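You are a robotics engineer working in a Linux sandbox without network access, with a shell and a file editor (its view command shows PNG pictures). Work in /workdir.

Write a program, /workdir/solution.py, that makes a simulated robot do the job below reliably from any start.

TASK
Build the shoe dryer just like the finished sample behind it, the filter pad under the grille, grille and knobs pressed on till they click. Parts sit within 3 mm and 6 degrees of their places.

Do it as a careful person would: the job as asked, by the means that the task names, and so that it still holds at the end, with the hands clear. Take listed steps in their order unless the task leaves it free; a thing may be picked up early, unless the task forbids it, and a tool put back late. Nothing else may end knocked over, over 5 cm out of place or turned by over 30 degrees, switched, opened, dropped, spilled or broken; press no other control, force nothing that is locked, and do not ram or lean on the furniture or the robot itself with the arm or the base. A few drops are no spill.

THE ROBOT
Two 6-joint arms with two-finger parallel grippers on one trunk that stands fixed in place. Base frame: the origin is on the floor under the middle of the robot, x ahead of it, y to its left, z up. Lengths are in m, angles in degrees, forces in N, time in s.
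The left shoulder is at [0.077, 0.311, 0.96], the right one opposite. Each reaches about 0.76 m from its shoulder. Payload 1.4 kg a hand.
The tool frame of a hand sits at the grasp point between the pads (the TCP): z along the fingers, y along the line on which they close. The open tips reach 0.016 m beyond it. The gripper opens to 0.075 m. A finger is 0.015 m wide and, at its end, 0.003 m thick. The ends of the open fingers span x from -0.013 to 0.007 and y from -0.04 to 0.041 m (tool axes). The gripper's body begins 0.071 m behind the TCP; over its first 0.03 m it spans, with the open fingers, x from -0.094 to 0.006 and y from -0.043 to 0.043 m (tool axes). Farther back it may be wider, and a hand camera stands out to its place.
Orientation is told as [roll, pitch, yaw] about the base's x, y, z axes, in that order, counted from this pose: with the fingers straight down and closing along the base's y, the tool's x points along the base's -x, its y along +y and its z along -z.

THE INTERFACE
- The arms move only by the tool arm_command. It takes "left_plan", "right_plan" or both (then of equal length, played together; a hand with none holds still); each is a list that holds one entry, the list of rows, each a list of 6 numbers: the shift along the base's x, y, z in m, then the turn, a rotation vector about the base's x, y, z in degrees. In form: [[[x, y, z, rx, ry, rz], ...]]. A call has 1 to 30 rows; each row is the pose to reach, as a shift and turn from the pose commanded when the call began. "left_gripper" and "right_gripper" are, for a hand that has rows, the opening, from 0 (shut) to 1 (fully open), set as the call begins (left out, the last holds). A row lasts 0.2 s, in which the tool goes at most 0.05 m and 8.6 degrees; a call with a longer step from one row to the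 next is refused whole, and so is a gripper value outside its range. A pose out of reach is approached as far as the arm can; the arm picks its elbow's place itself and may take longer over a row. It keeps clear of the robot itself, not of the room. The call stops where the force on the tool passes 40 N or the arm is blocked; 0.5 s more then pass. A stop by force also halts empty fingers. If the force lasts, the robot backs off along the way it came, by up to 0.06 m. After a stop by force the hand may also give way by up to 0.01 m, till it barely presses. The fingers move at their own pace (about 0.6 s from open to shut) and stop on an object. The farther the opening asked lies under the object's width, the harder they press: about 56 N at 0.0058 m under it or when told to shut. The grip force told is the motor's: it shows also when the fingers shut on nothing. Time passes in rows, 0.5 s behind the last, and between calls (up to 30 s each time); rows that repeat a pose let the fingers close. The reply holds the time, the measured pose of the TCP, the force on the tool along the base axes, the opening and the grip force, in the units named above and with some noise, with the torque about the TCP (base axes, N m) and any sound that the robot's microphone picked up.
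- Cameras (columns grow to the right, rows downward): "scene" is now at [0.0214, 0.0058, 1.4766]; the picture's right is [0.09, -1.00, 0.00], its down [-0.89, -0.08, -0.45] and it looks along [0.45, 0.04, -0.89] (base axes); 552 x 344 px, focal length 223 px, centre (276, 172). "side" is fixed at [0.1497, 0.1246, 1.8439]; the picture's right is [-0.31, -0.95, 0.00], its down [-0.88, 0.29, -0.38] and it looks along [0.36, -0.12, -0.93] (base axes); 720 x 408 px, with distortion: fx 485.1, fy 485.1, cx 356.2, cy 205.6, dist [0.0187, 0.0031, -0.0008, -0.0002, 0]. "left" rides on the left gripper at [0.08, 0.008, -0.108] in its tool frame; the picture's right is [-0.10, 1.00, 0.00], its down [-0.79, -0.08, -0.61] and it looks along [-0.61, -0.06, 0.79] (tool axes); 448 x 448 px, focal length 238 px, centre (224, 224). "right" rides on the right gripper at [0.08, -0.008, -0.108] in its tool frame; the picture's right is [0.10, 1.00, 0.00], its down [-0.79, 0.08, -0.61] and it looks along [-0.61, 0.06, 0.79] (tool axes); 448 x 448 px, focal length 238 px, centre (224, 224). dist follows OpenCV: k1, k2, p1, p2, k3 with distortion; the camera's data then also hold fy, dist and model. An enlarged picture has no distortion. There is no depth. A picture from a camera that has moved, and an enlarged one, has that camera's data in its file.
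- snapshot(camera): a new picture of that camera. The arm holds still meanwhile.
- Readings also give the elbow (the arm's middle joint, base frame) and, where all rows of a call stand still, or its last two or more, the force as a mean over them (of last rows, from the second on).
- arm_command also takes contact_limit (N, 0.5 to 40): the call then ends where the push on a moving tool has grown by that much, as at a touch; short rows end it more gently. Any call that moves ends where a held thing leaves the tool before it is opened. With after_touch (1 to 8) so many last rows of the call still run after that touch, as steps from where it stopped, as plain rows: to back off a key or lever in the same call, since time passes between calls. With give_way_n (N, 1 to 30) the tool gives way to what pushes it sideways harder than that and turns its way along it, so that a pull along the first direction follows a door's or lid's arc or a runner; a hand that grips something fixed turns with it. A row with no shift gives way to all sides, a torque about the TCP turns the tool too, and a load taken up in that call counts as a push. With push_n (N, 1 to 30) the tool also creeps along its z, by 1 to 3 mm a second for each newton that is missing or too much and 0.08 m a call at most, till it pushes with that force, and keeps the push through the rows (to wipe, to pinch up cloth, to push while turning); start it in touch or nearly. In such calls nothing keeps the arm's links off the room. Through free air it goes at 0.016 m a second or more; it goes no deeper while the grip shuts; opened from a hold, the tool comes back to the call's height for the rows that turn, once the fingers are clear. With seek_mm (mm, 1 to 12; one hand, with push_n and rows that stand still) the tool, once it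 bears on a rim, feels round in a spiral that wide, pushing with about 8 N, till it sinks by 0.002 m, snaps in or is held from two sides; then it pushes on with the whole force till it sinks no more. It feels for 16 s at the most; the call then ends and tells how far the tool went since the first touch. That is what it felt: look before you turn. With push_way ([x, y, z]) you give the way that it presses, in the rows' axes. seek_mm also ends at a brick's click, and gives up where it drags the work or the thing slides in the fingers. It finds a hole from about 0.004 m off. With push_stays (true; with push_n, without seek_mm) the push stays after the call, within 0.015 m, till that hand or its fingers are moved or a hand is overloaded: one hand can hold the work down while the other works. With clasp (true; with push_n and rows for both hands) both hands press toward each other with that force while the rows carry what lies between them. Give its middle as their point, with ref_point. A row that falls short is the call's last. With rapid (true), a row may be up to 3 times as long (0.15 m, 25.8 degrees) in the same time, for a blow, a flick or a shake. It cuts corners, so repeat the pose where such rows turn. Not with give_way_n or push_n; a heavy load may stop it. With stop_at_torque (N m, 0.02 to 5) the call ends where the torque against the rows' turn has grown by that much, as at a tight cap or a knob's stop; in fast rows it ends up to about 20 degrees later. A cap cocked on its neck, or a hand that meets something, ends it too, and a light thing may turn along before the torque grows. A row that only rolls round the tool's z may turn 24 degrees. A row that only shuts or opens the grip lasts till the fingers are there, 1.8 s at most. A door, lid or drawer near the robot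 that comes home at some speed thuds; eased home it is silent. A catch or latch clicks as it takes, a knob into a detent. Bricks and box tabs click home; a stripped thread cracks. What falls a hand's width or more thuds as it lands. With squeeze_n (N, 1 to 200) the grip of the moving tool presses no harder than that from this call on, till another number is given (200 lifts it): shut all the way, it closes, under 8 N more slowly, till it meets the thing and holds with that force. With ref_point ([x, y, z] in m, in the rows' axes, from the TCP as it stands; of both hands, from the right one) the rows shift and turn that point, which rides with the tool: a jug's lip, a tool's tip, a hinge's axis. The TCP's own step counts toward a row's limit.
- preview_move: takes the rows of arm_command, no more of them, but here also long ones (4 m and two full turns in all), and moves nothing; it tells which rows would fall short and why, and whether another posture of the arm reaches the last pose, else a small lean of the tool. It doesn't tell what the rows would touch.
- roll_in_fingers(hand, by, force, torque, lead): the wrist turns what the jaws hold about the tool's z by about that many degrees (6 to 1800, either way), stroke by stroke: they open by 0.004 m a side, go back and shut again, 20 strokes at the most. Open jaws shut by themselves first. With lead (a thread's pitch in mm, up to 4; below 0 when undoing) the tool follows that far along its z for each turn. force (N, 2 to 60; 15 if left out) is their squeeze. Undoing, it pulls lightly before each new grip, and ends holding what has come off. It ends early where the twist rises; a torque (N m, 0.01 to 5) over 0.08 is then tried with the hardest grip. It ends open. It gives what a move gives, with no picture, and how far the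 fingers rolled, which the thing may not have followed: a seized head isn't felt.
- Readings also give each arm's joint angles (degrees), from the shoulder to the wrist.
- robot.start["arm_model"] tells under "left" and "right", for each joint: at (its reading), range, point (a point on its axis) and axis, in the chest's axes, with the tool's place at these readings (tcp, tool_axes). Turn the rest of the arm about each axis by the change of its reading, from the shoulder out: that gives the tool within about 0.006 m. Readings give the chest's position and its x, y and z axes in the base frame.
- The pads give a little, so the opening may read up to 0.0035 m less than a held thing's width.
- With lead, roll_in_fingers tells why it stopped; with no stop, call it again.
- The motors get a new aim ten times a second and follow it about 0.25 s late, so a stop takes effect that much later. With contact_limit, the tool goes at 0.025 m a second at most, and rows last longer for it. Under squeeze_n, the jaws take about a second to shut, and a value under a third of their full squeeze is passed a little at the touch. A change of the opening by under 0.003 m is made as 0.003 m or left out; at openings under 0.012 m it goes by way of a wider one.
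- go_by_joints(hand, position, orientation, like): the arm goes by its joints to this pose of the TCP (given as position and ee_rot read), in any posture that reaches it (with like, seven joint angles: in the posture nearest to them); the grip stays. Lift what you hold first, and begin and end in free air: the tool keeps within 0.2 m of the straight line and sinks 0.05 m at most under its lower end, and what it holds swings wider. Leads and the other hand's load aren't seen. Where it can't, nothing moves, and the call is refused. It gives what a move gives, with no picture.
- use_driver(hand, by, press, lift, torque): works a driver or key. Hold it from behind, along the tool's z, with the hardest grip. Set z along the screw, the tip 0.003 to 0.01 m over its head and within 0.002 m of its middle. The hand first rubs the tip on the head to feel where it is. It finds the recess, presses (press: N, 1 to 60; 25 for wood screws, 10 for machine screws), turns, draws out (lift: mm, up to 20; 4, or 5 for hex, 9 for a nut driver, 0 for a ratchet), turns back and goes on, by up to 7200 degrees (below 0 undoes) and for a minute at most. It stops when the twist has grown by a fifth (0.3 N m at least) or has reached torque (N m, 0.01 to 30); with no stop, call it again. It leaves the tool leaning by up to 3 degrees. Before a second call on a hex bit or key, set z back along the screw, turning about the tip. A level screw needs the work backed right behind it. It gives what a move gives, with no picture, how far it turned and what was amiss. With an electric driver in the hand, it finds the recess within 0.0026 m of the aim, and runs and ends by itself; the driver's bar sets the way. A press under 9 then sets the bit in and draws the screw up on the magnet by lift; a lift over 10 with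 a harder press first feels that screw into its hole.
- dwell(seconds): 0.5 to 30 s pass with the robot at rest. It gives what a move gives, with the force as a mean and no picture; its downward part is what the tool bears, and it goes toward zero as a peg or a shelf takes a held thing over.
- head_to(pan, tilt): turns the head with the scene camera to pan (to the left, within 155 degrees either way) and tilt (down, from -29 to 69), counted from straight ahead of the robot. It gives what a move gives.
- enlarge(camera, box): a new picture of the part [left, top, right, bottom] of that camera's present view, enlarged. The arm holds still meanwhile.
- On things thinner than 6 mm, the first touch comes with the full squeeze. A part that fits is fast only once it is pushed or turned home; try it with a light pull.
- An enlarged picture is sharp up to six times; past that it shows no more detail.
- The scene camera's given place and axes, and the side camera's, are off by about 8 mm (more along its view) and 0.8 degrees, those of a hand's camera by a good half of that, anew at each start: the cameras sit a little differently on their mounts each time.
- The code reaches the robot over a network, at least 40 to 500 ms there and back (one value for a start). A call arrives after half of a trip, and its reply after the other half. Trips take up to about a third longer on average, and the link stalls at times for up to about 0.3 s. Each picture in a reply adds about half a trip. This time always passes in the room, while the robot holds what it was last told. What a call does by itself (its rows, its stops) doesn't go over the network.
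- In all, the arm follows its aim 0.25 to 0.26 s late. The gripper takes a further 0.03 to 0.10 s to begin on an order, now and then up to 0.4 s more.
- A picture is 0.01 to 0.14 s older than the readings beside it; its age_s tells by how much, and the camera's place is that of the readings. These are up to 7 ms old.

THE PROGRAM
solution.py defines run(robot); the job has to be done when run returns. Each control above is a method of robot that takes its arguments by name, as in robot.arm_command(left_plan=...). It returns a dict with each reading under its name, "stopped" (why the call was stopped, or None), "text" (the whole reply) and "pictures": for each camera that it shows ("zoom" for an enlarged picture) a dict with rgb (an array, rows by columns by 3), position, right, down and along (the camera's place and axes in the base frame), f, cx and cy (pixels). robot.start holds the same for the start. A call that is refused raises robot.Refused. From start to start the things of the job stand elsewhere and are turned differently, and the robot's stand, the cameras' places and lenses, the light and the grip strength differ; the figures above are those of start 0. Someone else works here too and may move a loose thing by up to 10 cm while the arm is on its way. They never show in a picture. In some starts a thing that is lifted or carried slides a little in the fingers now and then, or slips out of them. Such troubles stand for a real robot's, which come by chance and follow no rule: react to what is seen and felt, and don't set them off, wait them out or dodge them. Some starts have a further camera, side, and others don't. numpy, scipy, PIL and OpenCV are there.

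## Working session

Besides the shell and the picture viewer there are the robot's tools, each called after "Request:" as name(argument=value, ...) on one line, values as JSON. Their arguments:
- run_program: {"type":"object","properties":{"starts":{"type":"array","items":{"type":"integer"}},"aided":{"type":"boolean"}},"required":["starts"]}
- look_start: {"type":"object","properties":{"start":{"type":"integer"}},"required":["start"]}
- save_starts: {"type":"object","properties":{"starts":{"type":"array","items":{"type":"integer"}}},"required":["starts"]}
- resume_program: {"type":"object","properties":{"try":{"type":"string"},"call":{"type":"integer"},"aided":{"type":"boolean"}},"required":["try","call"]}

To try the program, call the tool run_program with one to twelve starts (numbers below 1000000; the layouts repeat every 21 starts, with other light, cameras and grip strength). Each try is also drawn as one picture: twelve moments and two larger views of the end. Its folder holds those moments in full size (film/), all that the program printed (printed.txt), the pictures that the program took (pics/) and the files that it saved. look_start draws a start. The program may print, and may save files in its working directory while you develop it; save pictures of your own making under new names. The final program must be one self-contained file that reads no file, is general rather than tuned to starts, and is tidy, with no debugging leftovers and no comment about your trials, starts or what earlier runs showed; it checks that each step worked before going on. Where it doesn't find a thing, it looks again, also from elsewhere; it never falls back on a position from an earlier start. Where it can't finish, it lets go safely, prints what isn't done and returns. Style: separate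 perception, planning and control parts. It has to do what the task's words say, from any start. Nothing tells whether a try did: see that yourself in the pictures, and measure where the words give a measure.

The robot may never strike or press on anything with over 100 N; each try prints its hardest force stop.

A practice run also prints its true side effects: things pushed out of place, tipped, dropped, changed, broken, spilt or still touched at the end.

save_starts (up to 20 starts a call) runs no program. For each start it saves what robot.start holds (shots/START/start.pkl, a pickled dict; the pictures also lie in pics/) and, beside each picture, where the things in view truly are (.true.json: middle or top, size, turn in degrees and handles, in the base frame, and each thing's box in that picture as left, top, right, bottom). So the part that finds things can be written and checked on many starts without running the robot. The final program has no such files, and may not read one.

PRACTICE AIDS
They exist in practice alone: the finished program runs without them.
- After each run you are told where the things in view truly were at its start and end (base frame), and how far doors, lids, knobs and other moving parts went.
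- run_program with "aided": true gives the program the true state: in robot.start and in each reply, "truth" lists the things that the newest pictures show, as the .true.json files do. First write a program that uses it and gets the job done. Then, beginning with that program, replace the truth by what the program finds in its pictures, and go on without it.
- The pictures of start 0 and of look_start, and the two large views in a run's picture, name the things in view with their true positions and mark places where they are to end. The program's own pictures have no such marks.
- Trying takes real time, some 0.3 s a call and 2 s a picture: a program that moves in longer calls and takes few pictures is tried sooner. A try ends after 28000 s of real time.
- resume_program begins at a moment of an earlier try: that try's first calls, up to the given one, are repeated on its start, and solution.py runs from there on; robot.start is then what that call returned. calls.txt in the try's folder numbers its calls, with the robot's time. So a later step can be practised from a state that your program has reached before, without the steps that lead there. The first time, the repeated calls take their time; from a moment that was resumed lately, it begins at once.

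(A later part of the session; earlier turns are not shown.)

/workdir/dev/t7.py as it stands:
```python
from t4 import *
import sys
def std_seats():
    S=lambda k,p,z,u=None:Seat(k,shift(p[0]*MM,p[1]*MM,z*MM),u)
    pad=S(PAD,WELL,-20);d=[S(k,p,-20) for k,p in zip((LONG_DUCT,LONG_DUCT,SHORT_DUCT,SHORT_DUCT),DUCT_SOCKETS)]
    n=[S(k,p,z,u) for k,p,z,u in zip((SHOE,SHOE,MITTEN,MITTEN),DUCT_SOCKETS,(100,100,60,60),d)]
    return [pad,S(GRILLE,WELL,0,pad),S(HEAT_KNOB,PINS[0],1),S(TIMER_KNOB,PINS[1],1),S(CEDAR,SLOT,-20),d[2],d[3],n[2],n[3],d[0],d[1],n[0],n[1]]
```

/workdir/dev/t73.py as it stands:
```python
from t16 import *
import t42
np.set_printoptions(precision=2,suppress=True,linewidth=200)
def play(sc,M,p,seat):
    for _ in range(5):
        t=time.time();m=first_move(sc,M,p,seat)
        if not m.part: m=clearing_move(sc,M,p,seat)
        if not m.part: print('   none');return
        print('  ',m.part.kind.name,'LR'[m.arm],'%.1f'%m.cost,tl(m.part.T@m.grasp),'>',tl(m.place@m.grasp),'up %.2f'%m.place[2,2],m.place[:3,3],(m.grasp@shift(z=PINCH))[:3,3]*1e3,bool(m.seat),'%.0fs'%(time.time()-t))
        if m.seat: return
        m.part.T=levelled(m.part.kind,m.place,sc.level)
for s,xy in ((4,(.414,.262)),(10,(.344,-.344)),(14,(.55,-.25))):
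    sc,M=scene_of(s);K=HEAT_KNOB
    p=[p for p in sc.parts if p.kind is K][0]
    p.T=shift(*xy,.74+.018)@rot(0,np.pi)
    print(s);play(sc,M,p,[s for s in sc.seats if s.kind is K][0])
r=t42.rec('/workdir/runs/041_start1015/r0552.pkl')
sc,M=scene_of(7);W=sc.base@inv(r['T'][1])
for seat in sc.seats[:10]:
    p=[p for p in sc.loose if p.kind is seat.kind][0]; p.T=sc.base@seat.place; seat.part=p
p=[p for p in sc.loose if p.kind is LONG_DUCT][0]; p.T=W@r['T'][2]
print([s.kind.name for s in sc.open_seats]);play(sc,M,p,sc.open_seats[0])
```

```bash
cd /workdir && cat src/h_control.py
```

```text
# ======================================================================================================
# Control
# ======================================================================================================


class Setback(Exception):
    """A step didn't work out. The builder looks at the table anew and goes on from there."""


class Arm:
    """Moves one arm to true poses."""

    def __init__(self, link, hand, model):
        self.link, self.hand, self.model = link, hand, model
        self.clicked = False
        self.start_over()

    def start_over(self):
        self.command, self.q = self.link.tool(self.hand), self.link.joints(self.hand)
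        self.lags = []   # by how much the joints have stayed behind their commands hereabouts

    @property
    def aim(self):
        return self.model.tool(self.q)

    @property
    def tool(self):
        return self.model.tool(self.link.joints(self.hand))

    @property
    def opening(self):
        return self.link.opening(self.hand)

    @property
    def push(self):
        return self.link.reply[self.hand + "_ft_force"][2]

    def efforts(self, qs, pace, degrees):
        """How many rows each step between joint angles takes, at a pace and a turn per row.

        A nearly stretched arm swings if its elbow moves fast, though the hand's way is short.
        """
        tools = chain(self.model.side, qs)[-1]
        turns = Rotation.from_matrix(tools[1:, :3, :3] @ tools[:-1, :3, :3].swapaxes(1, 2)).magnitude()
        bending = abs(np.diff(1 / np.maximum(qs[:, 2] - STRAIGHT, 5 * DEG)))
        ways = norm(np.diff(tools[:, :3, 3], axis=0))
        return np.max([ways / pace, turns / (degrees * DEG), bending / (0.025 * degrees)], axis=0) + 1e-9

    def send(self, qs, **options):
        self.q, lag = qs[-1], np.mean(self.lags[-4:], axis=0) if self.lags else 0
        qs = np.vstack([solve(self.model.side, self.command), self.model.within_reach(np.add(qs, lag))])
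        counts = np.ceil(self.efforts(qs, 0.042, 7.5)).astype(int)
        qs = np.vstack([np.linspace(a, b, count + 1)[1:] for a, b, count in zip(qs, qs[1:], counts)])
        for poses in np.split(chain(self.model.side, qs)[-1], range(30, len(qs), 30)):
            rows = [(difference(self.command, T) / spread(1000, 1)).tolist() for T in poses]
            try:
                reply = self.link.call("arm_command", **{self.hand + "_plan": [rows]}, **options)
            except self.link.robot.Refused as refusal:
                raise Setback(f"a move was refused ({refusal})") from refusal
            self.command = poses[-1]
            self.clicked |= bool(re.search(r"heard:.*(snap|click)", reply["text"]))
            if reply["stopped"]:
                self.start_over()
                raise Setback(f"the {self.hand} arm was stopped ({reply['stopped']})")

    def follow(self, path, pace):
        """Goes through joint angles, easing in and out, by at most `pace` a row."""
        path, rows, self.lags = np.vstack([self.q, path]), [], []
        for start, end in zip(path, path[1:]):
            effort = np.r_[0, np.cumsum(self.efforts(np.linspace(start, end, 40), pace, 6.5))]
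            steps = np.r_[0.5, np.ones(int(effort[-1])), 0.5, 0.2]
            marks = np.cumsum(steps) / steps.sum() * effort[-1]
            rows.append(start + np.interp(marks, effort, np.linspace(0, 1, 40))[:, None] * (end - start))
        self.send(np.vstack(rows + [path[-1]] * 2))

    def line(self, start, end, pace):
        step = difference(start, end)
        count = int(max(norm(step[:3]) / pace, norm(step[3:]) / (3 * DEG))) + 1
        return self.model.joints(np.array([moved(start, step * min(k / count, 1)) for k in range(1, count + 2)]))

    def glide(self, T, pace=0.008):
        """Goes to a true pose in a straight line."""
        self.send(self.line(self.aim, T, pace))

    def come_to(self, T, way, tolerance):
        """Comes to a true pose along the direction `way`, till the readings are within a tolerance in x, y and z.

        Sticking joints don't follow small corrections, so each attempt makes the same run-up, and allows for the mean
        lag of the earlier ones. The very first stops short, as the lag isn't known yet.
        """
        goal = self.model.tool(self.model.within_reach(self.model.joints(T)))
        for count in range(6):
            aim = goal if self.lags else shift(*-0.006 * way) @ goal
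            start = shift(*-0.018 * way) @ aim
            self.send(np.vstack([self.line(self.aim, start, 0.01), self.line(start, aim, 0.005)]))
            if not is_near(self.link.tool(self.hand), self.command, 0.04, 12):
                raise Setback(f"the {self.hand} arm doesn't follow its command")
            self.lags.append(solve(self.model.side, self.command) - self.link.joints(self.hand))
            if (abs(difference(self.tool, goal)[:3]) < np.multiply(tolerance, 1 + max(count - 2, 0) / 3)).all():
                return

    def press_till_click(self, sideways):
        """Presses down on what the hand bears on, harder and harder."""
        touching, per_newton = self.q, pressing(self.model.side, self.link.joints(self.hand), sideways)
        for force in range(3, 37, 3):
            if self.clicked or self.push > 33:
                break
            self.send(touching + np.minimum(force + np.arange(-2, 3), force)[:, None] * per_newton)
        self.send(np.linspace(self.q, touching, 6))

    def open(self, width):
        self.send([self.q] * 2, **{self.hand + "_gripper": float(min(width / FULL_OPENING, 1))})

    def shut(self, squeeze):
        self.send([self.q] * 6, squeeze_n=squeeze, **{self.hand + "_gripper": 0.0})


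@dataclass
class Load:
    """A part in a hand."""
    arm: Arm
    kind: Kind
    hold: np.ndarray     # its pose in the tool's frame
    width: float
    planned: np.ndarray  # the hold that it was meant to have
    origin: np.ndarray   # the pose from which it was taken

    @property
    def held(self):
        return self.arm.opening > 0.6 * self.width - 0.002

    def check(self):
        if not self.held:
            raise Setback(f"the {self.kind.name} has left the fingers")


def attempt(step, *arguments):
    """Tells whether a step went through."""
    try:
        step(*arguments)
    except Setback as setback:
        print(f"Setback: {setback}.")
        return False
    return True


class Builder:
    def __init__(self, robot):
        self.link = Link(robot)
        self.eyes = Eyes(self.link)
        self.arms = {hand: Arm(self.link, hand, model) for hand, model in self.eyes.models.items()}
        self.rests = {hand: parked(model) for hand, model in self.eyes.models.items()}
        self.working, self.load = [], None

    @property
    def scene(self):
        return self.eyes.scene

    # ---- getting about

    def obstacles(self, arm):
        other = [thing for hand in SIDES if hand != arm.hand for thing in self.eyes.arm_things(hand)]
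        return Obstacles.of(self.scene, more=other)

    def travel(self, arm, q):
        if abs(q - arm.q).max() < 1.5 * DEG:
            return
        load = self.load if self.load and self.load.arm is arm else None
        body = laden(load.kind, load.hold, arm.opening) if load else hand_spheres(arm.opening)
        path = route(arm.model, arm.q, q, body, self.obstacles(arm)) if self.scene else [arm.q, q]
        if path is None:
            raise Setback("there is no clear way for the arm")
        arm.follow(path[1:], 0.028 if load else 0.038)
        if load:
            load.check()

    def back_off(self, arm):
        if self.load and self.load.arm is arm and self.load.held:
            arm.glide(shift(z=LIFT) @ arm.aim)
        elif abs(self.rests[arm.hand] - arm.q).max() > 1.5 * DEG:
            arm.open(arm.opening + 0.008)
            arm.glide(shift(*-0.045 * approach_of(arm.aim)) @ arm.aim)

    def put_away(self):
        load = self.load
        if load and load.held:
            self.check_hold()
            place = resting_place(self.scene, load.arm.model, load.kind, load.hold, load.width, load.arm.tool)
            self.put_down(load.origin if place is None else place)
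        self.load = None
        for hand, arm in self.arms.items():
            self.travel(arm, self.rests[hand])

    def park(self, troubled=False):
        """Gets both hands empty and out of the way, from whatever state they are in."""
        for _ in range(4):
            for arm in self.arms.values() if troubled else ():
                attempt(self.back_off, arm)
            troubled = not attempt(self.put_away)
            if not troubled:
                return
        raise Setback("the arms can't get clear")

    # ---- getting to know the table

    def prepare(self):
        self.park()
        pan, tilt = self.link.reply["head pan, tilt"]
        for turn in (0, 10, -10, 35, -35, 70, -70):
            if turn:
                self.eyes.aim_head(pan + turn, tilt)
            if self.eyes.discover():
                break
        else:
            raise Setback("the base and its sample aren't in sight")
        for hand, arm in self.arms.items():
            self.rests[hand] = out_of_sight(arm.model, self.scene.work_points, self.eyes.head_pose)
        self.park()
        self.eyes.survey()
        self.park(not attempt(self.look_past_arms))
        for arm in self.arms.values():
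            self.park(not attempt(self.calibrate, arm))
            if len(arm.model.sightings) >= 3:
                self.working.append(arm)
        for arm in self.working:
            arm.model.outset = arm.model.errors[9:11] - np.mean([other.model.drift for other in self.working], axis=0)
        self.park(not attempt(self.look_by_hand))
        self.scene.spots = table_spots(self.scene)

    def calibrate(self, arm):
        views = []
        for q in viewpoints(arm.model, self.scene.base[:3, 3], self.obstacles(arm), 11):
            if len(arm.model.sightings) < 7:
                self.travel(arm, q)
                views.append(self.eyes.calibrate(arm.hand))
        if arm.model.sightings:
            self.eyes.find_fingertips(arm.hand, views)

    def look_past_arms(self):
        """Looks for missing parts where the parked arms hide the table."""
        points, eye = self.scene.work_points, self.eyes.head_pose
        for hand, arm in self.arms.items():
            behind = points[hidden_by_arm(arm.model, arm.q, points, eye)]
            if self.scene.missing() and len(behind):
                self.travel(arm, out_of_sight(arm.model, behind, eye, swings=(95, 40, 0, -30)))
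                self.eyes.survey()
                self.travel(arm, self.rests[hand])

    def look_by_hand(self):
        """Looks for missing parts with the hands' cameras."""
        for x, y in itertools.product((0, -0.2, 0.2, -0.4, 0.4), (0.12, -0.1)):
            target = apply(self.scene.base, np.array([[x, y, -0.04]]))[0]
            for arm in sorted(self.working, key=lambda arm: norm(shoulder_of(arm.model.side)[:3, 3] - target))[:1]:
                for q in viewpoints(arm.model, target, self.obstacles(arm), 2):
                    if self.scene.missing():
                        self.travel(arm, q)
                        self.eyes.search_by_hand(arm.hand)
                self.travel(arm, self.rests[arm.hand])

    def inspect(self, part):
        """Looks at a doubtful part with the head and with a hand."""
        eyes, point = self.eyes, middle_of(part.kind.shape, part.T)
        above = eyes.surroundings(eyes.head, point, part.kind)
        options = lookouts(self.scene.things([part]), [arm.model for arm in self.working], point, above.T[:3, 3],
                           [self.obstacles(arm) for arm in self.working])
        if options:
            number, q = options[(part.unseen + len(self.scene.phantoms)) % min(len(options), 3)]
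            self.travel(self.working[number], q)
            eyes.examine(self.working[number].hand, part, above)
        else:
            self.scene.dismiss(part)

    # ---- handling one part

    def confirm(self, arm, part, reach):
        """Updates a part's pose from the hand's camera. Tells whether it was seen."""
        T = self.eyes.part_on_table(arm.hand, part, reach)
        if T is not None:
            before, part.T = part.T, T
            if not is_near(T, before, 0.012, 20):
                raise Setback(f"the {part.kind.name} stands otherwise than planned")
        return T is not None

    def reach_for(self, arm, move):
        """Brings the open fingers round a part."""
        part, opening = move.part, opening_for(move.width, PICK_GAP)
        arm.open(opening)
        self.travel(arm, arm.model.joints(backed_off(part.kind, part.T, part.T @ move.grasp)))
        if not self.confirm(arm, part, 0.015):
            part.unseen, part.doubtful = part.unseen + 1, True
            if part.unseen < 3:
                raise Setback(f"the {part.kind.name} isn't where it was")

        # With little room beside the fingers, they are lined up just over the part first.
        gap = (opening - move.width) / 2
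        tight = gap < 0.005
        over, way = (shift(z=0.013), -np.array(UP)) if tight else (np.eye(4), approach_of(part.T @ move.grasp))
        for count in range(5):
            arm.come_to(over @ part.T @ move.grasp, way, [min(gap / 4, 0.0015)] * 2 + [0.0018])
            self.confirm(arm, part, 0.004)
            error = difference(arm.tool, over @ part.T @ move.grasp)
            if (abs(error[:3] @ arm.tool[:3, :3]) < np.array([0.003, gap / 2.5, 0.003]) * (1 + count / 5)).all():
                break
        else:
            raise Setback(f"the fingers don't get round the {part.kind.name}")
        if tight:
            arm.glide(inv(over) @ arm.aim, 0.004)

    def pick(self, arm, move):
        part, kind, scene = move.part, move.part.kind, self.scene
        self.reach_for(arm, move)
        hold = squared(inv(arm.tool) @ part.T, move.grasp, move.skewed)
        arm.shut(kind.squeeze)
        if not (0.4 if move.skewed else 0.7) * move.width - 0.002 < arm.opening < move.width + 0.004:
            part.doubtful = True
            arm.open(opening_for(move.width, PICK_GAP))
            raise Setback(f"the {kind.name} isn't in the fingers as planned")
        scene.remove(part)
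        self.load = Load(arm, kind, hold, arm.opening, inv(move.grasp), part.T)
        arm.glide(shift(z=LIFT + scene.sunk(part)) @ arm.aim)
        self.check_hold(range(-45, 46, 9) if move.skewed else (0,))

    def check_hold(self, turns=(0,)):
        load = self.load
        load.check()
        hold = self.eyes.hold_of(load.arm.hand, load.kind, load.hold, turns)
        if hold is not None:
            load.hold = hold

    def has_room(self, place, seating=False):
        """Tells whether the load can be brought to a place, even if it has shifted in the fingers."""
        load = self.load
        if seating and load.kind.drop:
            place = shift(z=0.002) @ place
        costs = placing_costs(self.scene, load.arm.model, load.kind, load.hold, load.width, place[None], seating)
        return is_near(inv(load.hold), inv(load.planned), 0.005, 6) or np.isfinite(costs[0])

    def need_room(self, place, seating=False):
        if not self.has_room(place, seating):
            raise Setback(f"the {self.load.kind.name} has shifted too far in the fingers")

    def put_down(self, place):
        """Stands the load about as at `place`."""
        load, arm, kind = self.load, self.load.arm, self.load.kind
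        level = kind.shape.lowest(place)
        self.travel(arm, arm.model.joints(shift(z=LIFT) @ place @ inv(load.hold)))
        self.check_hold()
        as_held = arm.tool @ load.hold
        T = levelled(kind, as_held, level)
        if not (is_near(T, as_held, np.inf, 30) and self.has_room(T)):
            T = shift(z=level - kind.shape.lowest(as_held)) @ as_held
        arm.come_to(shift(z=0.003) @ T @ inv(load.hold), -np.array(UP), [0.004, 0.004, 0.009])
        arm.glide(shift(z=T[2, 3] - (arm.tool @ load.hold)[2, 3] - 0.006) @ arm.aim, 0.004)
        part = self.release(levelled(kind, arm.tool @ load.hold, self.scene.level), PICK_GAP)
        part.doubtful = not (kind.is_upright(load.origin) and kind.is_upright(as_held))

    def release(self, T, gap):
        load, arm = self.load, self.load.arm
        part = Part(load.kind, T)
        self.scene.parts.append(part)
        self.load = None
        arm.open(opening_for(load.width + 0.001, gap))
        arm.glide(backed_off(load.kind, T, arm.aim))
        return part

    def sight(self, seat, learn=False):
        """The load's pose and the pose that it is to have in the seat."""
        load = self.load
        load.check()
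        seen = self.eyes.at_seat(load.arm.hand, seat, hold=load.hold, learn=learn)
        if seen is None:
            raise Setback(f"the {load.kind.name} can't be made out in the fingers")
        T, goal, load.hold = seen
        self.need_room(goal, seating=True)
        return T, goal

    def line_up(self, seat, offset, learn):
        """Brings the load just over its seat's rim, till the cameras find it in line. Returns its height."""
        arm, kind = self.load.arm, self.load.kind
        over = shift(*offset, kind.entry + 0.004)
        (T, goal), aims = self.sight(seat, learn), []
        for count in range(8):
            error = difference(T, over @ goal)
            error[5] *= not kind.is_round
            aim = moved(T, error) @ inv(T) @ arm.tool

            # The joints' play scatters where the load comes to rest, so aims that nearly agree are averaged.
            aims = [other for other in aims[-2:] if count > 1 and is_near(other, aim, 0.003, 1.5)] + [aim]
            aim = moved(aim, np.mean([difference(aim, other) for other in aims], axis=0))
            if arm.model.slack(arm.model.joints(aim)) < -4 * DEG:
                break
            arm.come_to(aim, -np.array(UP), [0.0005, 0.0005, 0.002])
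            T, goal = self.sight(seat)
            off = difference(over @ goal, T)
            in_line = norm(off[:2]) < (0.8 + 0.25 * count) * MM and abs(off[2]) < 0.003
            if in_line and is_near(T, goal, np.inf, 1.5 + 0.3 * count, kind.is_round):
                return T[2, 3] - goal[2, 3]
        raise Setback(f"the {kind.name} can't be lined up with its seat")

    def lower(self, height, count):
        """Lowers the load into its seat. Tells whether it went home."""
        arm, kind = self.load.arm, self.load.kind
        top, start, way = arm.aim, arm.tool[2, 3], height - kind.drop
        arm.clicked = False
        if kind.drop:
            arm.glide(shift(z=-way - 0.002) @ top, 0.004)
            return start - arm.tool[2, 3] > way - 0.004
        on_rim = max(kind.entry - (0.003 if kind.clicks else 0.007), 0.005)
        for beyond in np.arange(0.008, 0.03 if kind.clicks else 0.06, 0.012):
            stopped = not attempt(arm.glide, shift(z=-way - beyond) @ top, 0.004)
            left = way - (start - arm.tool[2, 3])
            near = left < (on_rim if kind.clicks else 0.0015)
            if near or stopped or (left > on_rim and beyond > 0.015) or arm.push > 16:
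                break
        if kind.clicks and near and not stopped:
            attempt(arm.press_till_click, 0.65 + 0.15 * count)
        arm.glide(shift(z=arm.tool[2, 3] - start - 0.005) @ top, 0.015)
        return arm.clicked if kind.clicks else left < 0.0035

    def is_in(self, seat):
        """Looks whether the whole foot of a load that is to fall the rest of its way has entered its seat."""
        load = self.load
        seen = self.eyes.at_seat(load.arm.hand, seat, hold=load.hold)
        return seen is None or np.sort(apply(seen[0], load.kind.shape.corners)[:, 2])[3] < self.scene.base[2, 3] - MM

    def insert(self, seat, place):
        load, arm, kind = self.load, self.load.arm, self.load.kind
        self.need_room(place, seating=True)
        self.travel(arm, arm.model.joints(shift(z=kind.entry + LIFT - kind.drop) @ place @ inv(load.hold)))

        # A slanting hand pushes forward as it bears on a rim, and the likeliest error is one of depth in its view.
        behind, (x, y) = -1.2 * MM * arm.aim[:2, 2], unit(arm.model.camera(arm.q)[:2, 2]) * 1.4 * MM
        for count, offset in enumerate([(0, 0), (-x, -y), (x, y), (-x, -y), (-y, x), (y, -x)]):
            height = self.line_up(seat, behind + offset, learn=count == 0)
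            hover = arm.aim
            if self.lower(height, count) and (not kind.drop or self.is_in(seat)):
                break
            arm.glide(shift(z=0.015) @ hover)
        else:
            raise Setback(f"the {kind.name} doesn't go home")
        part = self.release(self.scene.home(seat, arm.tool @ load.hold), RELEASE_GAP)
        seen = self.eyes.at_seat(arm.hand, seat, part=part)
        if seen is None and not kind.clicks:
            self.scene.remove(part)
            raise Setback(f"the {kind.name} isn't seen in its seat")
        if not (kind.clicks or is_seated(kind, *seen[:2])):
            part.T, part.doubtful = seen[0], True
            raise Setback(f"the {kind.name} doesn't sit right")
        seat.part = part

    def carry_out(self, move):
        self.pick(self.working[move.arm], move)
        if move.seat:
            self.insert(move.seat, move.place)
        else:
            kind = move.part.kind
            place = levelled(kind, move.place @ move.grasp @ self.load.hold, kind.shape.lowest(move.place))
            self.need_room(place)
            self.put_down(place)

    # ---- the whole job

    def build(self):
        self.prepare()
        scene, idle = self.scene, 0
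        for _ in range(MOST_MOVES):
            if not scene.open_seats or not self.working or idle == 4:
                return
            for part in [part for part in scene.loose if part.doubtful]:
                self.park(not attempt(self.inspect, part))
            move, missing = next_move(scene, [arm.model for arm in self.working]), len(scene.missing())
            idle = 0 if move else idle + 1
            if idle == 3:
                scene.phantoms.clear()
            if move and not attempt(self.carry_out, move):
                scene.failures.append((move.part.kind, move.part.T @ move.grasp, move.place @ move.grasp))
                self.park(troubled=True)
            self.park()
            self.eyes.survey()
            if len(scene.missing()) > (missing if move else 0):
                self.park(not (attempt(self.look_past_arms) and attempt(self.look_by_hand)))

    def finish(self, troubled):
        """Lets go of what is still held, takes the hands away and tells what isn't done."""
        if not attempt(self.park, troubled) and self.load:
            attempt(self.load.arm.open, self.load.width + 2 * PICK_GAP)
        if not self.scene:
            print("Not done: nothing is assembled.")
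        elif self.scene.open_seats:
            print("Not done: " + ", ".join(seat.kind.name for seat in self.scene.open_seats) + ".")
        else:
            print("The shoe dryer is built.")


def run(robot):
    builder, built = Builder(robot), False
    try:
        built = attempt(builder.build)
    except (robot.Refused, ValueError) as problem:
        print(f"Stopping: {problem}.")
    finally:
        builder.finish(troubled=not built)
```

```bash
cd /workdir && cat src/a_geometry.py src/b_models.py
```

```text
"""Builds the shoe dryer like the finished sample that stands behind it.

The file has five parts: geometry, models, perception, planning and control.
Poses are 4x4 matrices and lengths are in metres, except for the shape tables, which are in millimetres.
"""
import itertools
import re
from collections import Counter
from dataclasses import dataclass, field
from functools import cached_property

import cv2
import numpy as np
from scipy.optimize import least_squares, linear_sum_assignment
from scipy.sparse.csgraph import dijkstra
from scipy.spatial import ConvexHull
from scipy.spatial.transform import Rotation

# ======================================================================================================
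# Geometry
# ======================================================================================================

MM = 1e-3
DEG = np.pi / 180


def rot(axis, angle):
    """Pose that turns about axis 0, 1 or 2. An array of angles gives an array of poses."""
    angle = np.asarray(angle, float)
    out = np.zeros(angle.shape + (4, 4))
    i, j = (axis + 1) % 3, (axis + 2) % 3
    out[..., axis, axis] = out[..., 3, 3] = 1
    out[..., i, i] = out[..., j, j] = np.cos(angle)
    out[..., j, i] = np.sin(angle)
    out[..., i, j] = -out[..., j, i]
    return out


def pose(turn=np.eye(3), place=(0, 0, 0)):
    out = np.eye(4)
    out[:3, :3], out[:3, 3] = turn, place
    return out


def shift(x=0.0, y=0.0, z=0.0):
    return pose(place=(x, y, z))


def inv(T):
    return np.linalg.inv(T)


def apply(T, points):
    """Points carried by a pose, or by each of an array of poses."""
    return points @ np.swapaxes(T[..., :3, :3], -1, -2) + T[..., None, :3, 3]


def twist(x):
    """Pose from a shift and a rotation vector."""
    return pose(Rotation.from_rotvec(x[3:]).as_matrix(), x[:3])


def untwist(T):
    return np.r_[T[:3, 3], Rotation.from_matrix(T[:3, :3]).as_rotvec()]


def adjoint(T):
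    """Matrix that carries a small twist from the frame T to the outer frame."""
    turn = T[:3, :3]
    return np.block([[turn, np.cross(T[:3, 3], turn.T).T], [np.zeros((3, 3)), turn]])


def difference(A, B):
    """Shift and rotation vector, along the outer frame's axes, that lead from pose A to pose B."""
    return np.r_[B[:3, 3] - A[:3, 3], Rotation.from_matrix(B[:3, :3] @ A[:3, :3].T).as_rotvec()]


def moved(T, step):
    """The inverse of difference: T shifted and turned about its own origin, along the outer frame's axes."""
    return pose(Rotation.from_rotvec(step[3:]).as_matrix() @ T[:3, :3], T[:3, 3] + step[:3])


def norm(v):
    return np.linalg.norm(v, axis=-1)


def unit(v):
    return v / (norm(v)[..., None] + 1e-12)


def turn_between(a, b):
    """Rotation vector of the shortest turn that takes direction a to direction b."""
    axis = np.cross(a, b) + [1e-12, 0, 0]
    return unit(axis / norm(axis)) * np.arctan2(norm(axis), np.dot(a, b))


def is_near(T, goal, length, degrees, round_part=False):
    step = difference(T, goal)
    return norm(step[:3]) < length and norm(step[3:6 - round_part]) < degrees * DEG


def most_like(T, poses):
    return max(poses, key=lambda other: np.trace(other[:3, :3].T @ T[:3, :3]))


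def spread(mm, degrees):
    """Six standard deviations of a pose, from one or three values each for the shift and the turn."""
    return np.r_[np.broadcast_to(mm, 3) * MM, np.broadcast_to(degrees, 3) * DEG]


def directions(count):
    """Unit vectors that are spread evenly over the sphere."""
    z, around = np.linspace(1, -1, count), np.arange(count) * np.pi * (3 - np.sqrt(5))
    return np.c_[np.sqrt(1 - z ** 2) * np.cos(around), np.sqrt(1 - z ** 2) * np.sin(around), z]


def rect(w, d, z, x=0.0, y=0.0):
    return np.array([[x + i * w / 2, y + j * d / 2, z] for i, j in ((-1, -1), (1, -1), (1, 1), (-1, 1))])


def cuboid(w, d, z0, z1, x=0.0, y=0.0):
    return np.vstack([rect(w, d, z0, x, y), rect(w, d, z1, x, y)])


def circle(r, z, x=0.0, y=0.0, sides=12):
    a = np.arange(sides) * 2 * np.pi / sides
    return np.c_[x + r * np.cos(a), y + r * np.sin(a), np.full(sides, z)]


def cylinder(r, z0, z1, x=0.0, y=0.0, sides=32):
    return np.vstack([circle(r, z, x, y, sides) for z in (z0, z1)])


def prism(profile, width, axis):
    """A plane profile drawn out to both sides along axis 0 or 1."""
    return np.vstack([np.insert(np.array(profile, float), axis, side * width / 2, axis=1) for side in (-1, 1)])


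def rounded(corners, radius):
    """Points whose hull is that of the corners, grown by the radius."""
    ball = [v for v in itertools.product((-1, -0.45, 0, 0.45, 1), repeat=3) if max(map(abs, v)) == 1]
    return (corners[:, None] + radius * unit(np.array(ball, float))).reshape(-1, 3)


# ======================================================================================================
# Models: the parts, the dryer base and the robot
# ======================================================================================================


SHARP, SMOOTH, RIDGE, LINE, DARK, VENT = range(6)


def hull_edges(hull):
    """The ends of a convex hull's edges, each with the normals of its two faces."""
    normals = hull.equations[:, :3]
    for a, (corners, neighbours) in enumerate(zip(hull.simplices, hull.neighbors)):
        for k, b in enumerate(neighbours):
            if b > a and normals[a] @ normals[b] < 0.99999:
                yield hull.points[np.delete(corners, k)], normals[[a, b]]


class Shape:
    """Convex solids and markings (given in mm), kept as the edges that a camera can see of them.

    The edges of `sharp` solids show as outlines and as creases, those of `smooth` solids only as outlines, and those
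    of `ridges` only as creases. `lines`, `dark` patches and rows of `vents` are (polygon, face normal) pairs.
    `pits` holds the (width, depth, x, y) of holes in the plane z = 0.
    """

    def __init__(self, sharp=(), smooth=(), ridges=(), lines=(), dark=(), vents=(), pits=()):
        edges, self.solids, self.planes, self.pits = [], [], [], np.reshape(pits, (-1, 4)) * MM
        for role, bodies in ((SHARP, sharp), (SMOOTH, smooth), (RIDGE, ridges)):
            for hull in (ConvexHull(points * MM) for points in bodies):
                edges += [(ends, pair, role if pair[0] @ pair[1] < 0.8 else SMOOTH) for ends, pair in hull_edges(hull)]
                if role != RIDGE:
                    self.solids.append(hull.points[hull.vertices])
                    self.planes.append(hull.equations[np.unique(hull.equations.round(4), axis=0, return_index=True)[1]])
        for role, markings in ((LINE, lines), (DARK, dark), (VENT, vents)):
            for polygon, normal in markings:
                sense = 1 if np.cross(polygon[1] - polygon[0], polygon[2] - polygon[1]) @ normal > 0 else -1
                corners = polygon[::sense] * MM
                edges += [(ends, [normal, normal], role) for ends in zip(corners, np.roll(corners, -1, axis=0))]
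        self.ends, self.normals, self.roles = map(np.array, zip(*edges))
        self.points = np.vstack(self.solids)
        self.low, self.high = self.points.min(0), self.points.max(0)
        self.middle = (self.low + self.high) / 2
        self.radius = norm(self.points - self.middle).max()

    def lowest(self, T):
        return apply(T, self.points)[..., 2].min(-1)

    def encloses(self, points, depth):
        """Which points lie deeper than that in its solids, and not in one of its pits."""
        inside = np.any([(points @ planes[:, :3].T + planes[:, 3]).max(1) < -depth for planes in self.planes], axis=0)
        in_pit = (abs(points[:, None, :2] - self.pits[:, 2:]) < self.pits[:, :2] / 2 + depth).all(2).any(1)
        return inside & ~(in_pit & (points[:, 2] > -SOCKET_DEPTH * MM - depth))

    @cached_property
    def corners(self):
        return np.array(list(itertools.product(*zip(self.low, self.high))))

    @cached_property
    def skin(self):
        """Points about 1 cm apart on the boxes round its solids."""
        points = []
        for solid in self.solids:
            low, high = solid.min(0), solid.max(0)
            grid = np.array(list(itertools.product(*(np.linspace(a, b, 2 + int((b - a) / 0.016)) for a, b in zip(low, high)))))
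            points.append(grid[((grid == low) | (grid == high)).sum(1) >= 2])
        return np.vstack(points)


UP = (0, 0, 1)
FULL_OPENING = 0.075
PINCH = 0.009        # how far beyond the TCP the fingers hold a part
SPIGOT = 14          # height of a duct's narrow top, which a nozzle's collar slips over
BASE_HEIGHT = 50
SOCKET_DEPTH = 20

# The base's frame lies in the middle of its top: x to the right and y to the back, seen from the front.
DUCT_SOCKETS = [(x, 30.2) for x in (-93, -31, 31, 93)]
WELL, SLOT = (-70, -31.7), (0, -31.7)
PINS = [(48, -31.7), (98, -31.7)]
OPENINGS = [(38.6, 30.6, *p) for p in DUCT_SOCKETS] + [(67.1, 39.1, *WELL), (22.8, 34.9, *SLOT)]
HOUSING = cuboid(249.8, 123.7, -46, 0)
BASE = Shape(sharp=[HOUSING], smooth=[cylinder(2.85, 0, 12, *p, sides=12) for p in PINS],
             dark=[(rect(w, d, 0.5, x, y), UP) for w, d, x, y in OPENINGS], pits=np.array(OPENINGS) - [4, 4, 0, 0])
SAMPLE = Shape(sharp=[HOUSING], dark=[(rect(72, 44, 6, *WELL), UP)]
               + [(rect(3.2, 27, -61.9, 51.3 + 7 * i, -23.5)[:, [0, 2, 1]], (0, -1, 0)) for i in range(9)])


def duct_shape(height):
    body = np.vstack([rect(29.2, 21.2, 0), cuboid(31.85, 23.9, 2.8, height - SPIGOT)])
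    return Shape(sharp=[body, cuboid(26, 18, height - SPIGOT, height)], dark=[(rect(23, 15, height), UP)])


def shoe_shape():
    profile = [(9.8, 17), (-9.7, 17), (-31, 31.5), (-31, 38.5), (-28, 42.7), (5.7, 42.7), (9.8, 37.7)]
    return Shape(sharp=[cuboid(34, 26, 0, 16)], smooth=[rounded(prism(profile, 28, 0), 3)],
                 vents=[(rect(20, 2.4, 46, 0, 6 * i - 23), UP) for i in range(5)])


def mitten_shape():
    half = [(14.4, 18.3), (17.9, 35.8), (15.1, 50.2), (9.6, 55)]
    head = rounded(prism(half + [(-x, z) for x, z in half], 15.8, 1), 3)
    vents = [(rect(2.4, 23.2, side * 11.2, 6 * i - 9, 37.5)[:, [0, 2, 1]], (0, side, 0))
             for side in (-1, 1) for i in range(4)]
    return Shape(sharp=[cuboid(34, 26, 0, 15.8)], smooth=[head], vents=vents)


def block_shape(w, d, h, r):
    inset = r * (1 - np.sqrt(0.5))
    return Shape(smooth=[rounded(cuboid(w - 2 * r, d - 2 * r, r, h - r), r)],
                 ridges=[cuboid(w - 2 * inset, d - 2 * inset, inset, h - inset)])


def grille_shape():
    return Shape(sharp=[cuboid(72, 43.8, 0, 11.8)], lines=[(rect(58.2, 29.8, 11.8), UP)])


@dataclass(eq=False)
class Kind:
    """A kind of part. Its frame lies in the middle of its foot, z upward."""
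    name: str
    shape: Shape
    colour: str
    grips: list            # (closing axis, width in mm, pinch point in mm, cost)
    turns: int = 2         # it looks the same after a full turn divided by this
    flips: bool = False    # it looks the same upside down
    entry: float = 0       # how far it slides in or on before it is seated
    drop: float = 0        # how much of that way it falls, since the fingers can't follow
    squeeze: float = 200
    clicks: bool = False
    faces: tuple = ()      # what tells top (1) from bottom (-1): (side, light spots, dark spots, head start)

    @property
    def is_round(self):
        return self.turns > 2

    @property
    def flip(self):
        return shift(z=self.shape.high[2]) @ rot(0, np.pi)

    @cached_property
    def twins(self):
        """Poses in its own frame in which it looks the same."""
        turns = rot(2, np.arange(self.turns) * 2 * np.pi / self.turns)
        return np.concatenate([turns, turns @ self.flip]) if self.flips else turns

    def uprightness(self, T):
        return (T @ self.twins)[:, 2, 2].max()

    def is_upright(self, T):
        return self.uprightness(T) > np.cos(10 * DEG)

    def rest_like(self, T):
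        """The way of resting that is nearest to the pose T."""
        rests = np.concatenate([rest @ self.twins for rest in self.rests])
        return rests[(rests[:, 2, :3] @ T[2, :3]).argmax()]

    def tools(self, skews, tilts, pinch=PINCH):
        """Tool poses on it, in its own frame, with its width between the fingers and the cost of each."""
        tilts, grips = rot(1, np.pi + np.array(tilts) * DEG) @ shift(z=-pinch), {}
        for (axis, width, point, cost), twin, side, skew in itertools.product(self.grips, self.twins, (0, 180), skews):
            hand = twin @ shift(*np.array(point) * MM) @ rot(2, (side + skew + 90 * (axis == "x")) * DEG)
            ahead, aside, _ = apply(inv(hand), self.shape.skin).T
            span = 2 * abs(aside[ahead < 0.02]).max() if skew else width * MM
            if not skew or span < FULL_OPENING - 0.008:
                grips[tuple(hand[:3, [1, 3]].ravel().round(4) + 0.0)] = hand @ tilts, span, cost + abs(skew) / 20
        tools, widths, costs = zip(*grips.values())
        costs = np.repeat(costs, len(tilts)) + (pinch - PINCH) / 0.003
        return np.concatenate(tools), np.repeat(widths, len(tilts)), costs

    @cached_property
    def grasps(self):
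        return self.tools([0], range(0, 360, 5))

    @cached_property
    def far_grasps(self):
        """Grasps that are askew or shallow: only good for fetching it from where no other reaches."""
        skews = [0] if self.is_round else [-42, -30, -16, 0, 16, 30, 42]
        sets = [self.tools(skews, range(-70, -15, 3)), self.tools(skews, range(-68, -44), PINCH + 0.005)]
        return tuple(map(np.concatenate, zip(*sets)))

    def stances(self, ups, apart):
        """Its poses on a level top, middle over the origin, with each direction up that isn't like an earlier one."""
        chosen, poses = np.empty((0, 3)), []
        for up in ups:
            if (self.twins[:, :3, :3] @ up @ chosen.T).max(initial=-1) < np.cos(apart * DEG):
                chosen, T = np.vstack([chosen, up]), twist(np.r_[0, 0, 0, turn_between(up, UP)])
                poses.append(shift(*-(T[:2, :3] @ self.shape.middle), -self.shape.lowest(T)) @ T)
        return poses

    @cached_property
    def rests(self):
        """The ways in which it can lie on a level top, upright first."""
        hull, ups = ConvexHull(self.shape.points), [np.array(UP, float)]
        centre = np.mean([solid.mean(0) for solid in self.shape.solids], axis=0)
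        depth = -(hull.equations @ np.r_[centre, 1])
        for k in np.argsort(depth):
            up = -hull.equations[k, :3]
            lowest_nearby = depth[hull.equations[:, :3] @ up < -0.97].min() > depth[k] - 1e-6
            if lowest_nearby and (hull.equations @ np.r_[centre - depth[k] * up, 1]).max() < 1e-5:
                ups.append(up)
        return self.stances(ups, 21)

    @cached_property
    def leans(self):
        """The ways in which it can lean on other things."""
        return self.stances(directions(400), 14)


def across(x, y, z, cost=0.0):
    return [("x", x, (0, 0, z), cost), ("y", y, (0, 0, z), cost)]


def duct(name, height, best):
    spots = (best, 0), (height - 21, 0.25), (height - 7, 0.9), (height / 3, 1.5), (12, 2)
    grips = [grip for z, cost in spots for grip in across(32, 24, z, cost)]
    return Kind(name, duct_shape(height), "grey", grips, entry=0.02)


def knob(name, colour):
    shape = Shape(sharp=[cylinder(13.6, 0, 18)], dark=[(circle(4, 0), (0, 0, -1))])
    grips = [("x", 27.6, (0, 0, 12.5), 0), ("x", 27.6, (0, 0, 5.5), 1)]
    faces = (1, circle(8, 18), circle(8, 18), 0.25), (-1, circle(8, 0), circle(1.8, 0), 0)
    return Kind(name, shape, colour, grips, turns=24, entry=0.011, clicks=True, faces=faces)


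def slats(side, z):
    """The grille's slats lie just under its top, and so deep inside when it is seen from below."""
    spots = np.array([(x, y, z) for x in range(-16, 17, 8) for y in range(-6, 7, 3)])
    return side, spots, np.vstack([spots + [2.6, 0, 0], spots - [2.6, 0, 0]]), 0


DUCTS = LONG_DUCT, SHORT_DUCT = duct("long duct", 134, 86), duct("short duct", 94, 58)
SHOE = Kind("shoe nozzle", shoe_shape(), "orange",
            [("x", 34, (0, -3, 31), 0), ("y", 47, (0, -10.5, 36), 0.1), ("x", 34, (0, -25, 38), 0.8),
             ("x", 34, (0, 5, 38), 0.8), ("y", 47, (9, -10.5, 37), 0.9), ("y", 47, (-9, -10.5, 37), 0.9)],
            turns=1, entry=0.014)
SHOE_REVERSED = shift(y=-0.022) @ rot(2, np.pi)   # from above, it looks nearly the same like this
MITTEN = Kind("mitten nozzle", mitten_shape(), "teal",
              across(42, 22, 36) + [("x", 39, (0, 0, 47), 0.8), ("y", 22, (0, 0, 51), 0.6), ("y", 22, (12, 0, 46), 0.8)],
              entry=0.014)
PAD = Kind("filter pad", block_shape(60, 31.9, 18.1, 2.5), "yellow", across(60, 32, 16) + [("y", 32, (18, 0, 16), 1.2)],
           flips=True, entry=0.02, drop=0.014, squeeze=8)
CEDAR = Kind("cedar block", block_shape(16, 27.9, 45, 1.6), "brown",
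             across(16, 28, 35) + across(16, 28, 42, 0.7) + [("x", 16, (0, 7, 41), 0.9), ("y", 28, (5, 0, 36), 1)],
             flips=True, entry=0.02)
GRILLE = Kind("filter grille", grille_shape(), "grey",
              [("y", 44, (0, 0, 11), 0), ("x", 72, (0, 0, 11), 1.2), ("y", 44, (22, 0, 11), 1.6),
               ("y", 44, (22, 0, 1), 1.6)], entry=0.002, clicks=True, faces=(slats(1, 11.2), slats(-1, 8.8)))
HEAT_KNOB, TIMER_KNOB = knob("heat knob", "red"), knob("timer knob", "blue")
DRYER_BASE = Kind("dryer base", BASE, "white", [], turns=1)
SAMPLE_BASE = Kind("sample's base", SAMPLE, "white", [], turns=1)

# Boxes of hue (degrees), saturation and value, in pictures that are balanced on the white base.
COLOURS = {
    "grey": [((-180, 180), (0, 0.17), (0, 0.6)), ((190, 290), (0, 0.45), (0, 0.72)), ((-180, 180), (0, 0.4), (0, 0.15))],
    "orange": [((14, 34), (0.62, 1), (0.2, 1)), ((25, 44), (0.55, 1), (0.88, 1))],
    "teal": [((172, 202), (0.35, 1), (0.04, 1)), ((172, 202), (0.18, 1), (0.8, 1))],
    "yellow": [((44, 68), (0.4, 1), (0.2, 1))],
    "brown": [((6, 23), (0.42, 1), (0.05, 0.9))],
    "red": [((-20, 7), (0.45, 1), (0.08, 1)), ((-20, 5), (0.2, 1), (0.8, 1))],
    "blue": [((207, 245), (0.4, 1), (0.1, 1)), ((207, 245), (0.2, 1), (0.8, 1))],
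    "white": [((-180, 180), (0, 0.17), (0.45, 1))],
}
# The hands' cameras also see the parts in deep shade and, at a flat angle, with glare.
SHADE_AND_GLARE = {
    "orange": [((4, 22), (0.75, 1), (0, 0.7))],
    "teal": [((162, 202), (0.35, 1), (0, 0.4))],
    "yellow": [((37, 68), (0.55, 1), (0, 0.7)), ((44, 68), (0.14, 1), (0.55, 1))],
    "brown": [((2, 23), (0.55, 1), (0, 0.4))],
    "red": [((-22, 9), (0.55, 1), (0, 0.4)), ((-30, 0), (0.1, 1), (0.7, 1))],
    "blue": [((207, 250), (0.5, 1), (0, 0.4)), ((207, 245), (0.2, 1), (0.7, 1))],
}
HAND_COLOURS = {name: boxes + SHADE_AND_GLARE.get(name, []) for name, boxes in COLOURS.items()}
```

```bash
cd /workdir/dev && time python3 t73.py; cat t16.py | head -60
```

```text
4
   heat knob L 6.8 50 > -40 up 0.00 [0.44 0.29 0.76] [0.  0.  5.5] False 14s
   heat knob L 3.4 -11 > -11 up 0.00 [0.37 0.25 0.76] [ 0.   0.  12.5] False 8s
   heat knob R 2.5 50 > -40 up 1.00 [ 0.49 -0.07  0.79] [ 0.   0.  12.5] True 9s
10
   heat knob R 6.7 10 > 10 up -1.00 [0.36 0.07 0.77] [0.  0.  5.5] False 12s
   heat knob L 5.4 50 > -40 up 0.00 [0.36 0.08 0.76] [0.  0.  5.5] False 12s
   heat knob R 2.5 50 > -40 up 1.00 [ 0.49 -0.12  0.79] [ 0.   0.  12.5] True 7s
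14
   heat knob R 8.3 0 > 0 up -1.00 [ 0.48 -0.3   0.77] [0.  0.  5.5] False 6s
   heat knob R 7.3 50 > -40 up 0.00 [ 0.48 -0.31  0.76] [0.  0.  5.5] False 6s
   heat knob R 4.3 -11 > -11 up 0.00 [ 0.48 -0.31  0.76] [ 0.   0.  12.5] False 4s
   heat knob R 3.4 50 > -40 up 1.00 [ 0.59 -0.07  0.79] [ 0.   0.  12.5] True 4s
['long duct', 'shoe nozzle', 'shoe nozzle']
   none
from t7 import *
import os
BASES={0:(.52,.03),2:(.52,-.12),4:(.52,-.02),6:(.52,-.02),5:(.57,-.07),1:(.57,-.17),13:(.57,-.17),7:(.62,-.12),12:(.62,-.12),8:(.47,-.27),9:(.52,.08),17:(.52,.08),10:(.52,-.07),11:(.57,-.02),14:(.62,-.02),19:(.52,.03),3:(.417,.46)}
C=float(os.environ.get('C',0))
def scene_of(s):
    B=pickle.load(open('bases.pkl','rb'))[s];B=shift(*BASES.get(s,B[:2,3]),.79)@rot(2,(-45 if s==3 else -90)*DEG);seats=std_seats();S=B@shift(0,.29,.0695)
    sc=Scene(B,[(PLINTH,S),(BASE,S)]+[(x.kind.shape,S@x.place) for x in seats],seats)
    seen=[]
    for t in truth(s):
        if t['name'] in KINDS and not any(norm(np.array(t['centre'])-c)<.01 for c in seen):
            seen.append(t['centre']);sc.parts.append(Part(KINDS[t['name']],tpose(t)))
    sc.spots=table_spots(sc)
    M=[ArmModel(k,np.eye(4),np.arctan2(B[1,1],B[0,1])) for k in SIDES.values()]
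    for m in M: m.errors[9]=C*MM; m.errors[3]=C/3.9*DEG; m.outset=np.array([(C+2.5)*MM,0])
    return sc,M
def tl(T): return round(np.degrees(np.arccos(-T[2,2]))*(1 if T[2,0]<=0 else -1))
if __name__=='__main__':
  for s in map(int,sys.argv[1:]):
    sc,M=scene_of(s);t0=time.time();out=[];bad=0
    for n in range(30):
        if not sc.open_seats: break
        m=next_move(sc,M)
        if m is None: out.append('STUCK '+str([x.kind.name for x in sc.open_seats]));break
        mod=M[m.arm];k=m.part.kind
        q=[parked(mod),mod.joints(backed_off(k,m.part.T,m.part.T@m.grasp)),mod.joints(shift(z=LIFT)@m.part.T@m.grasp),mod.joints(shift(z=LIFT+k.entry*bool(m.seat))@m.place@m.grasp),mod.joints(backed_off(k,m.place,m.place@m.grasp))]
        r1=route(mod,q[0],q[1],hand_spheres(m.width+.02),Obstacles.of(sc))
        body=np.vstack([hand_spheres(m.width),np.c_[apply(inv(m.grasp),k.shape.skin),np.zeros(len(k.shape.skin))]])
        r2=route(mod,q[2],q[3],body,Obstacles.of(sc,[m.part]))
        out.append(f"{k.name.replace('filter ','')[:3]}{'LR'[m.arm]}{'' if m.seat else '*'}{'~' if m.skewed else ''}:{m.cost:.1f}/{tl(m.part.T@m.grasp)}>{tl(m.place@m.grasp)}"+(f'[{mod.slack(mod.joints(m.part.T@m.grasp))/DEG:.0f}]' if mod.slack(mod.joints(m.part.T@m.grasp))<8*DEG else ''))
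        m.part.T=m.place
        if m.seat: m.seat.part=m.part
        r3=route(mod,q[4],q[0],hand_spheres(m.width+.008),Obstacles.of(sc))
        if any(r is None for r in(r1,r2,r3)): out[-1]+=' NOROUTE'+str([r is None for r in(r1,r2,r3)])
    print(s,len(sc.parts),f'{time.time()-t0:.0f}s',len(out),' '.join(out),flush=True)
real	1m23.240s
user	2m17.157s
sys	0m6.353s
```

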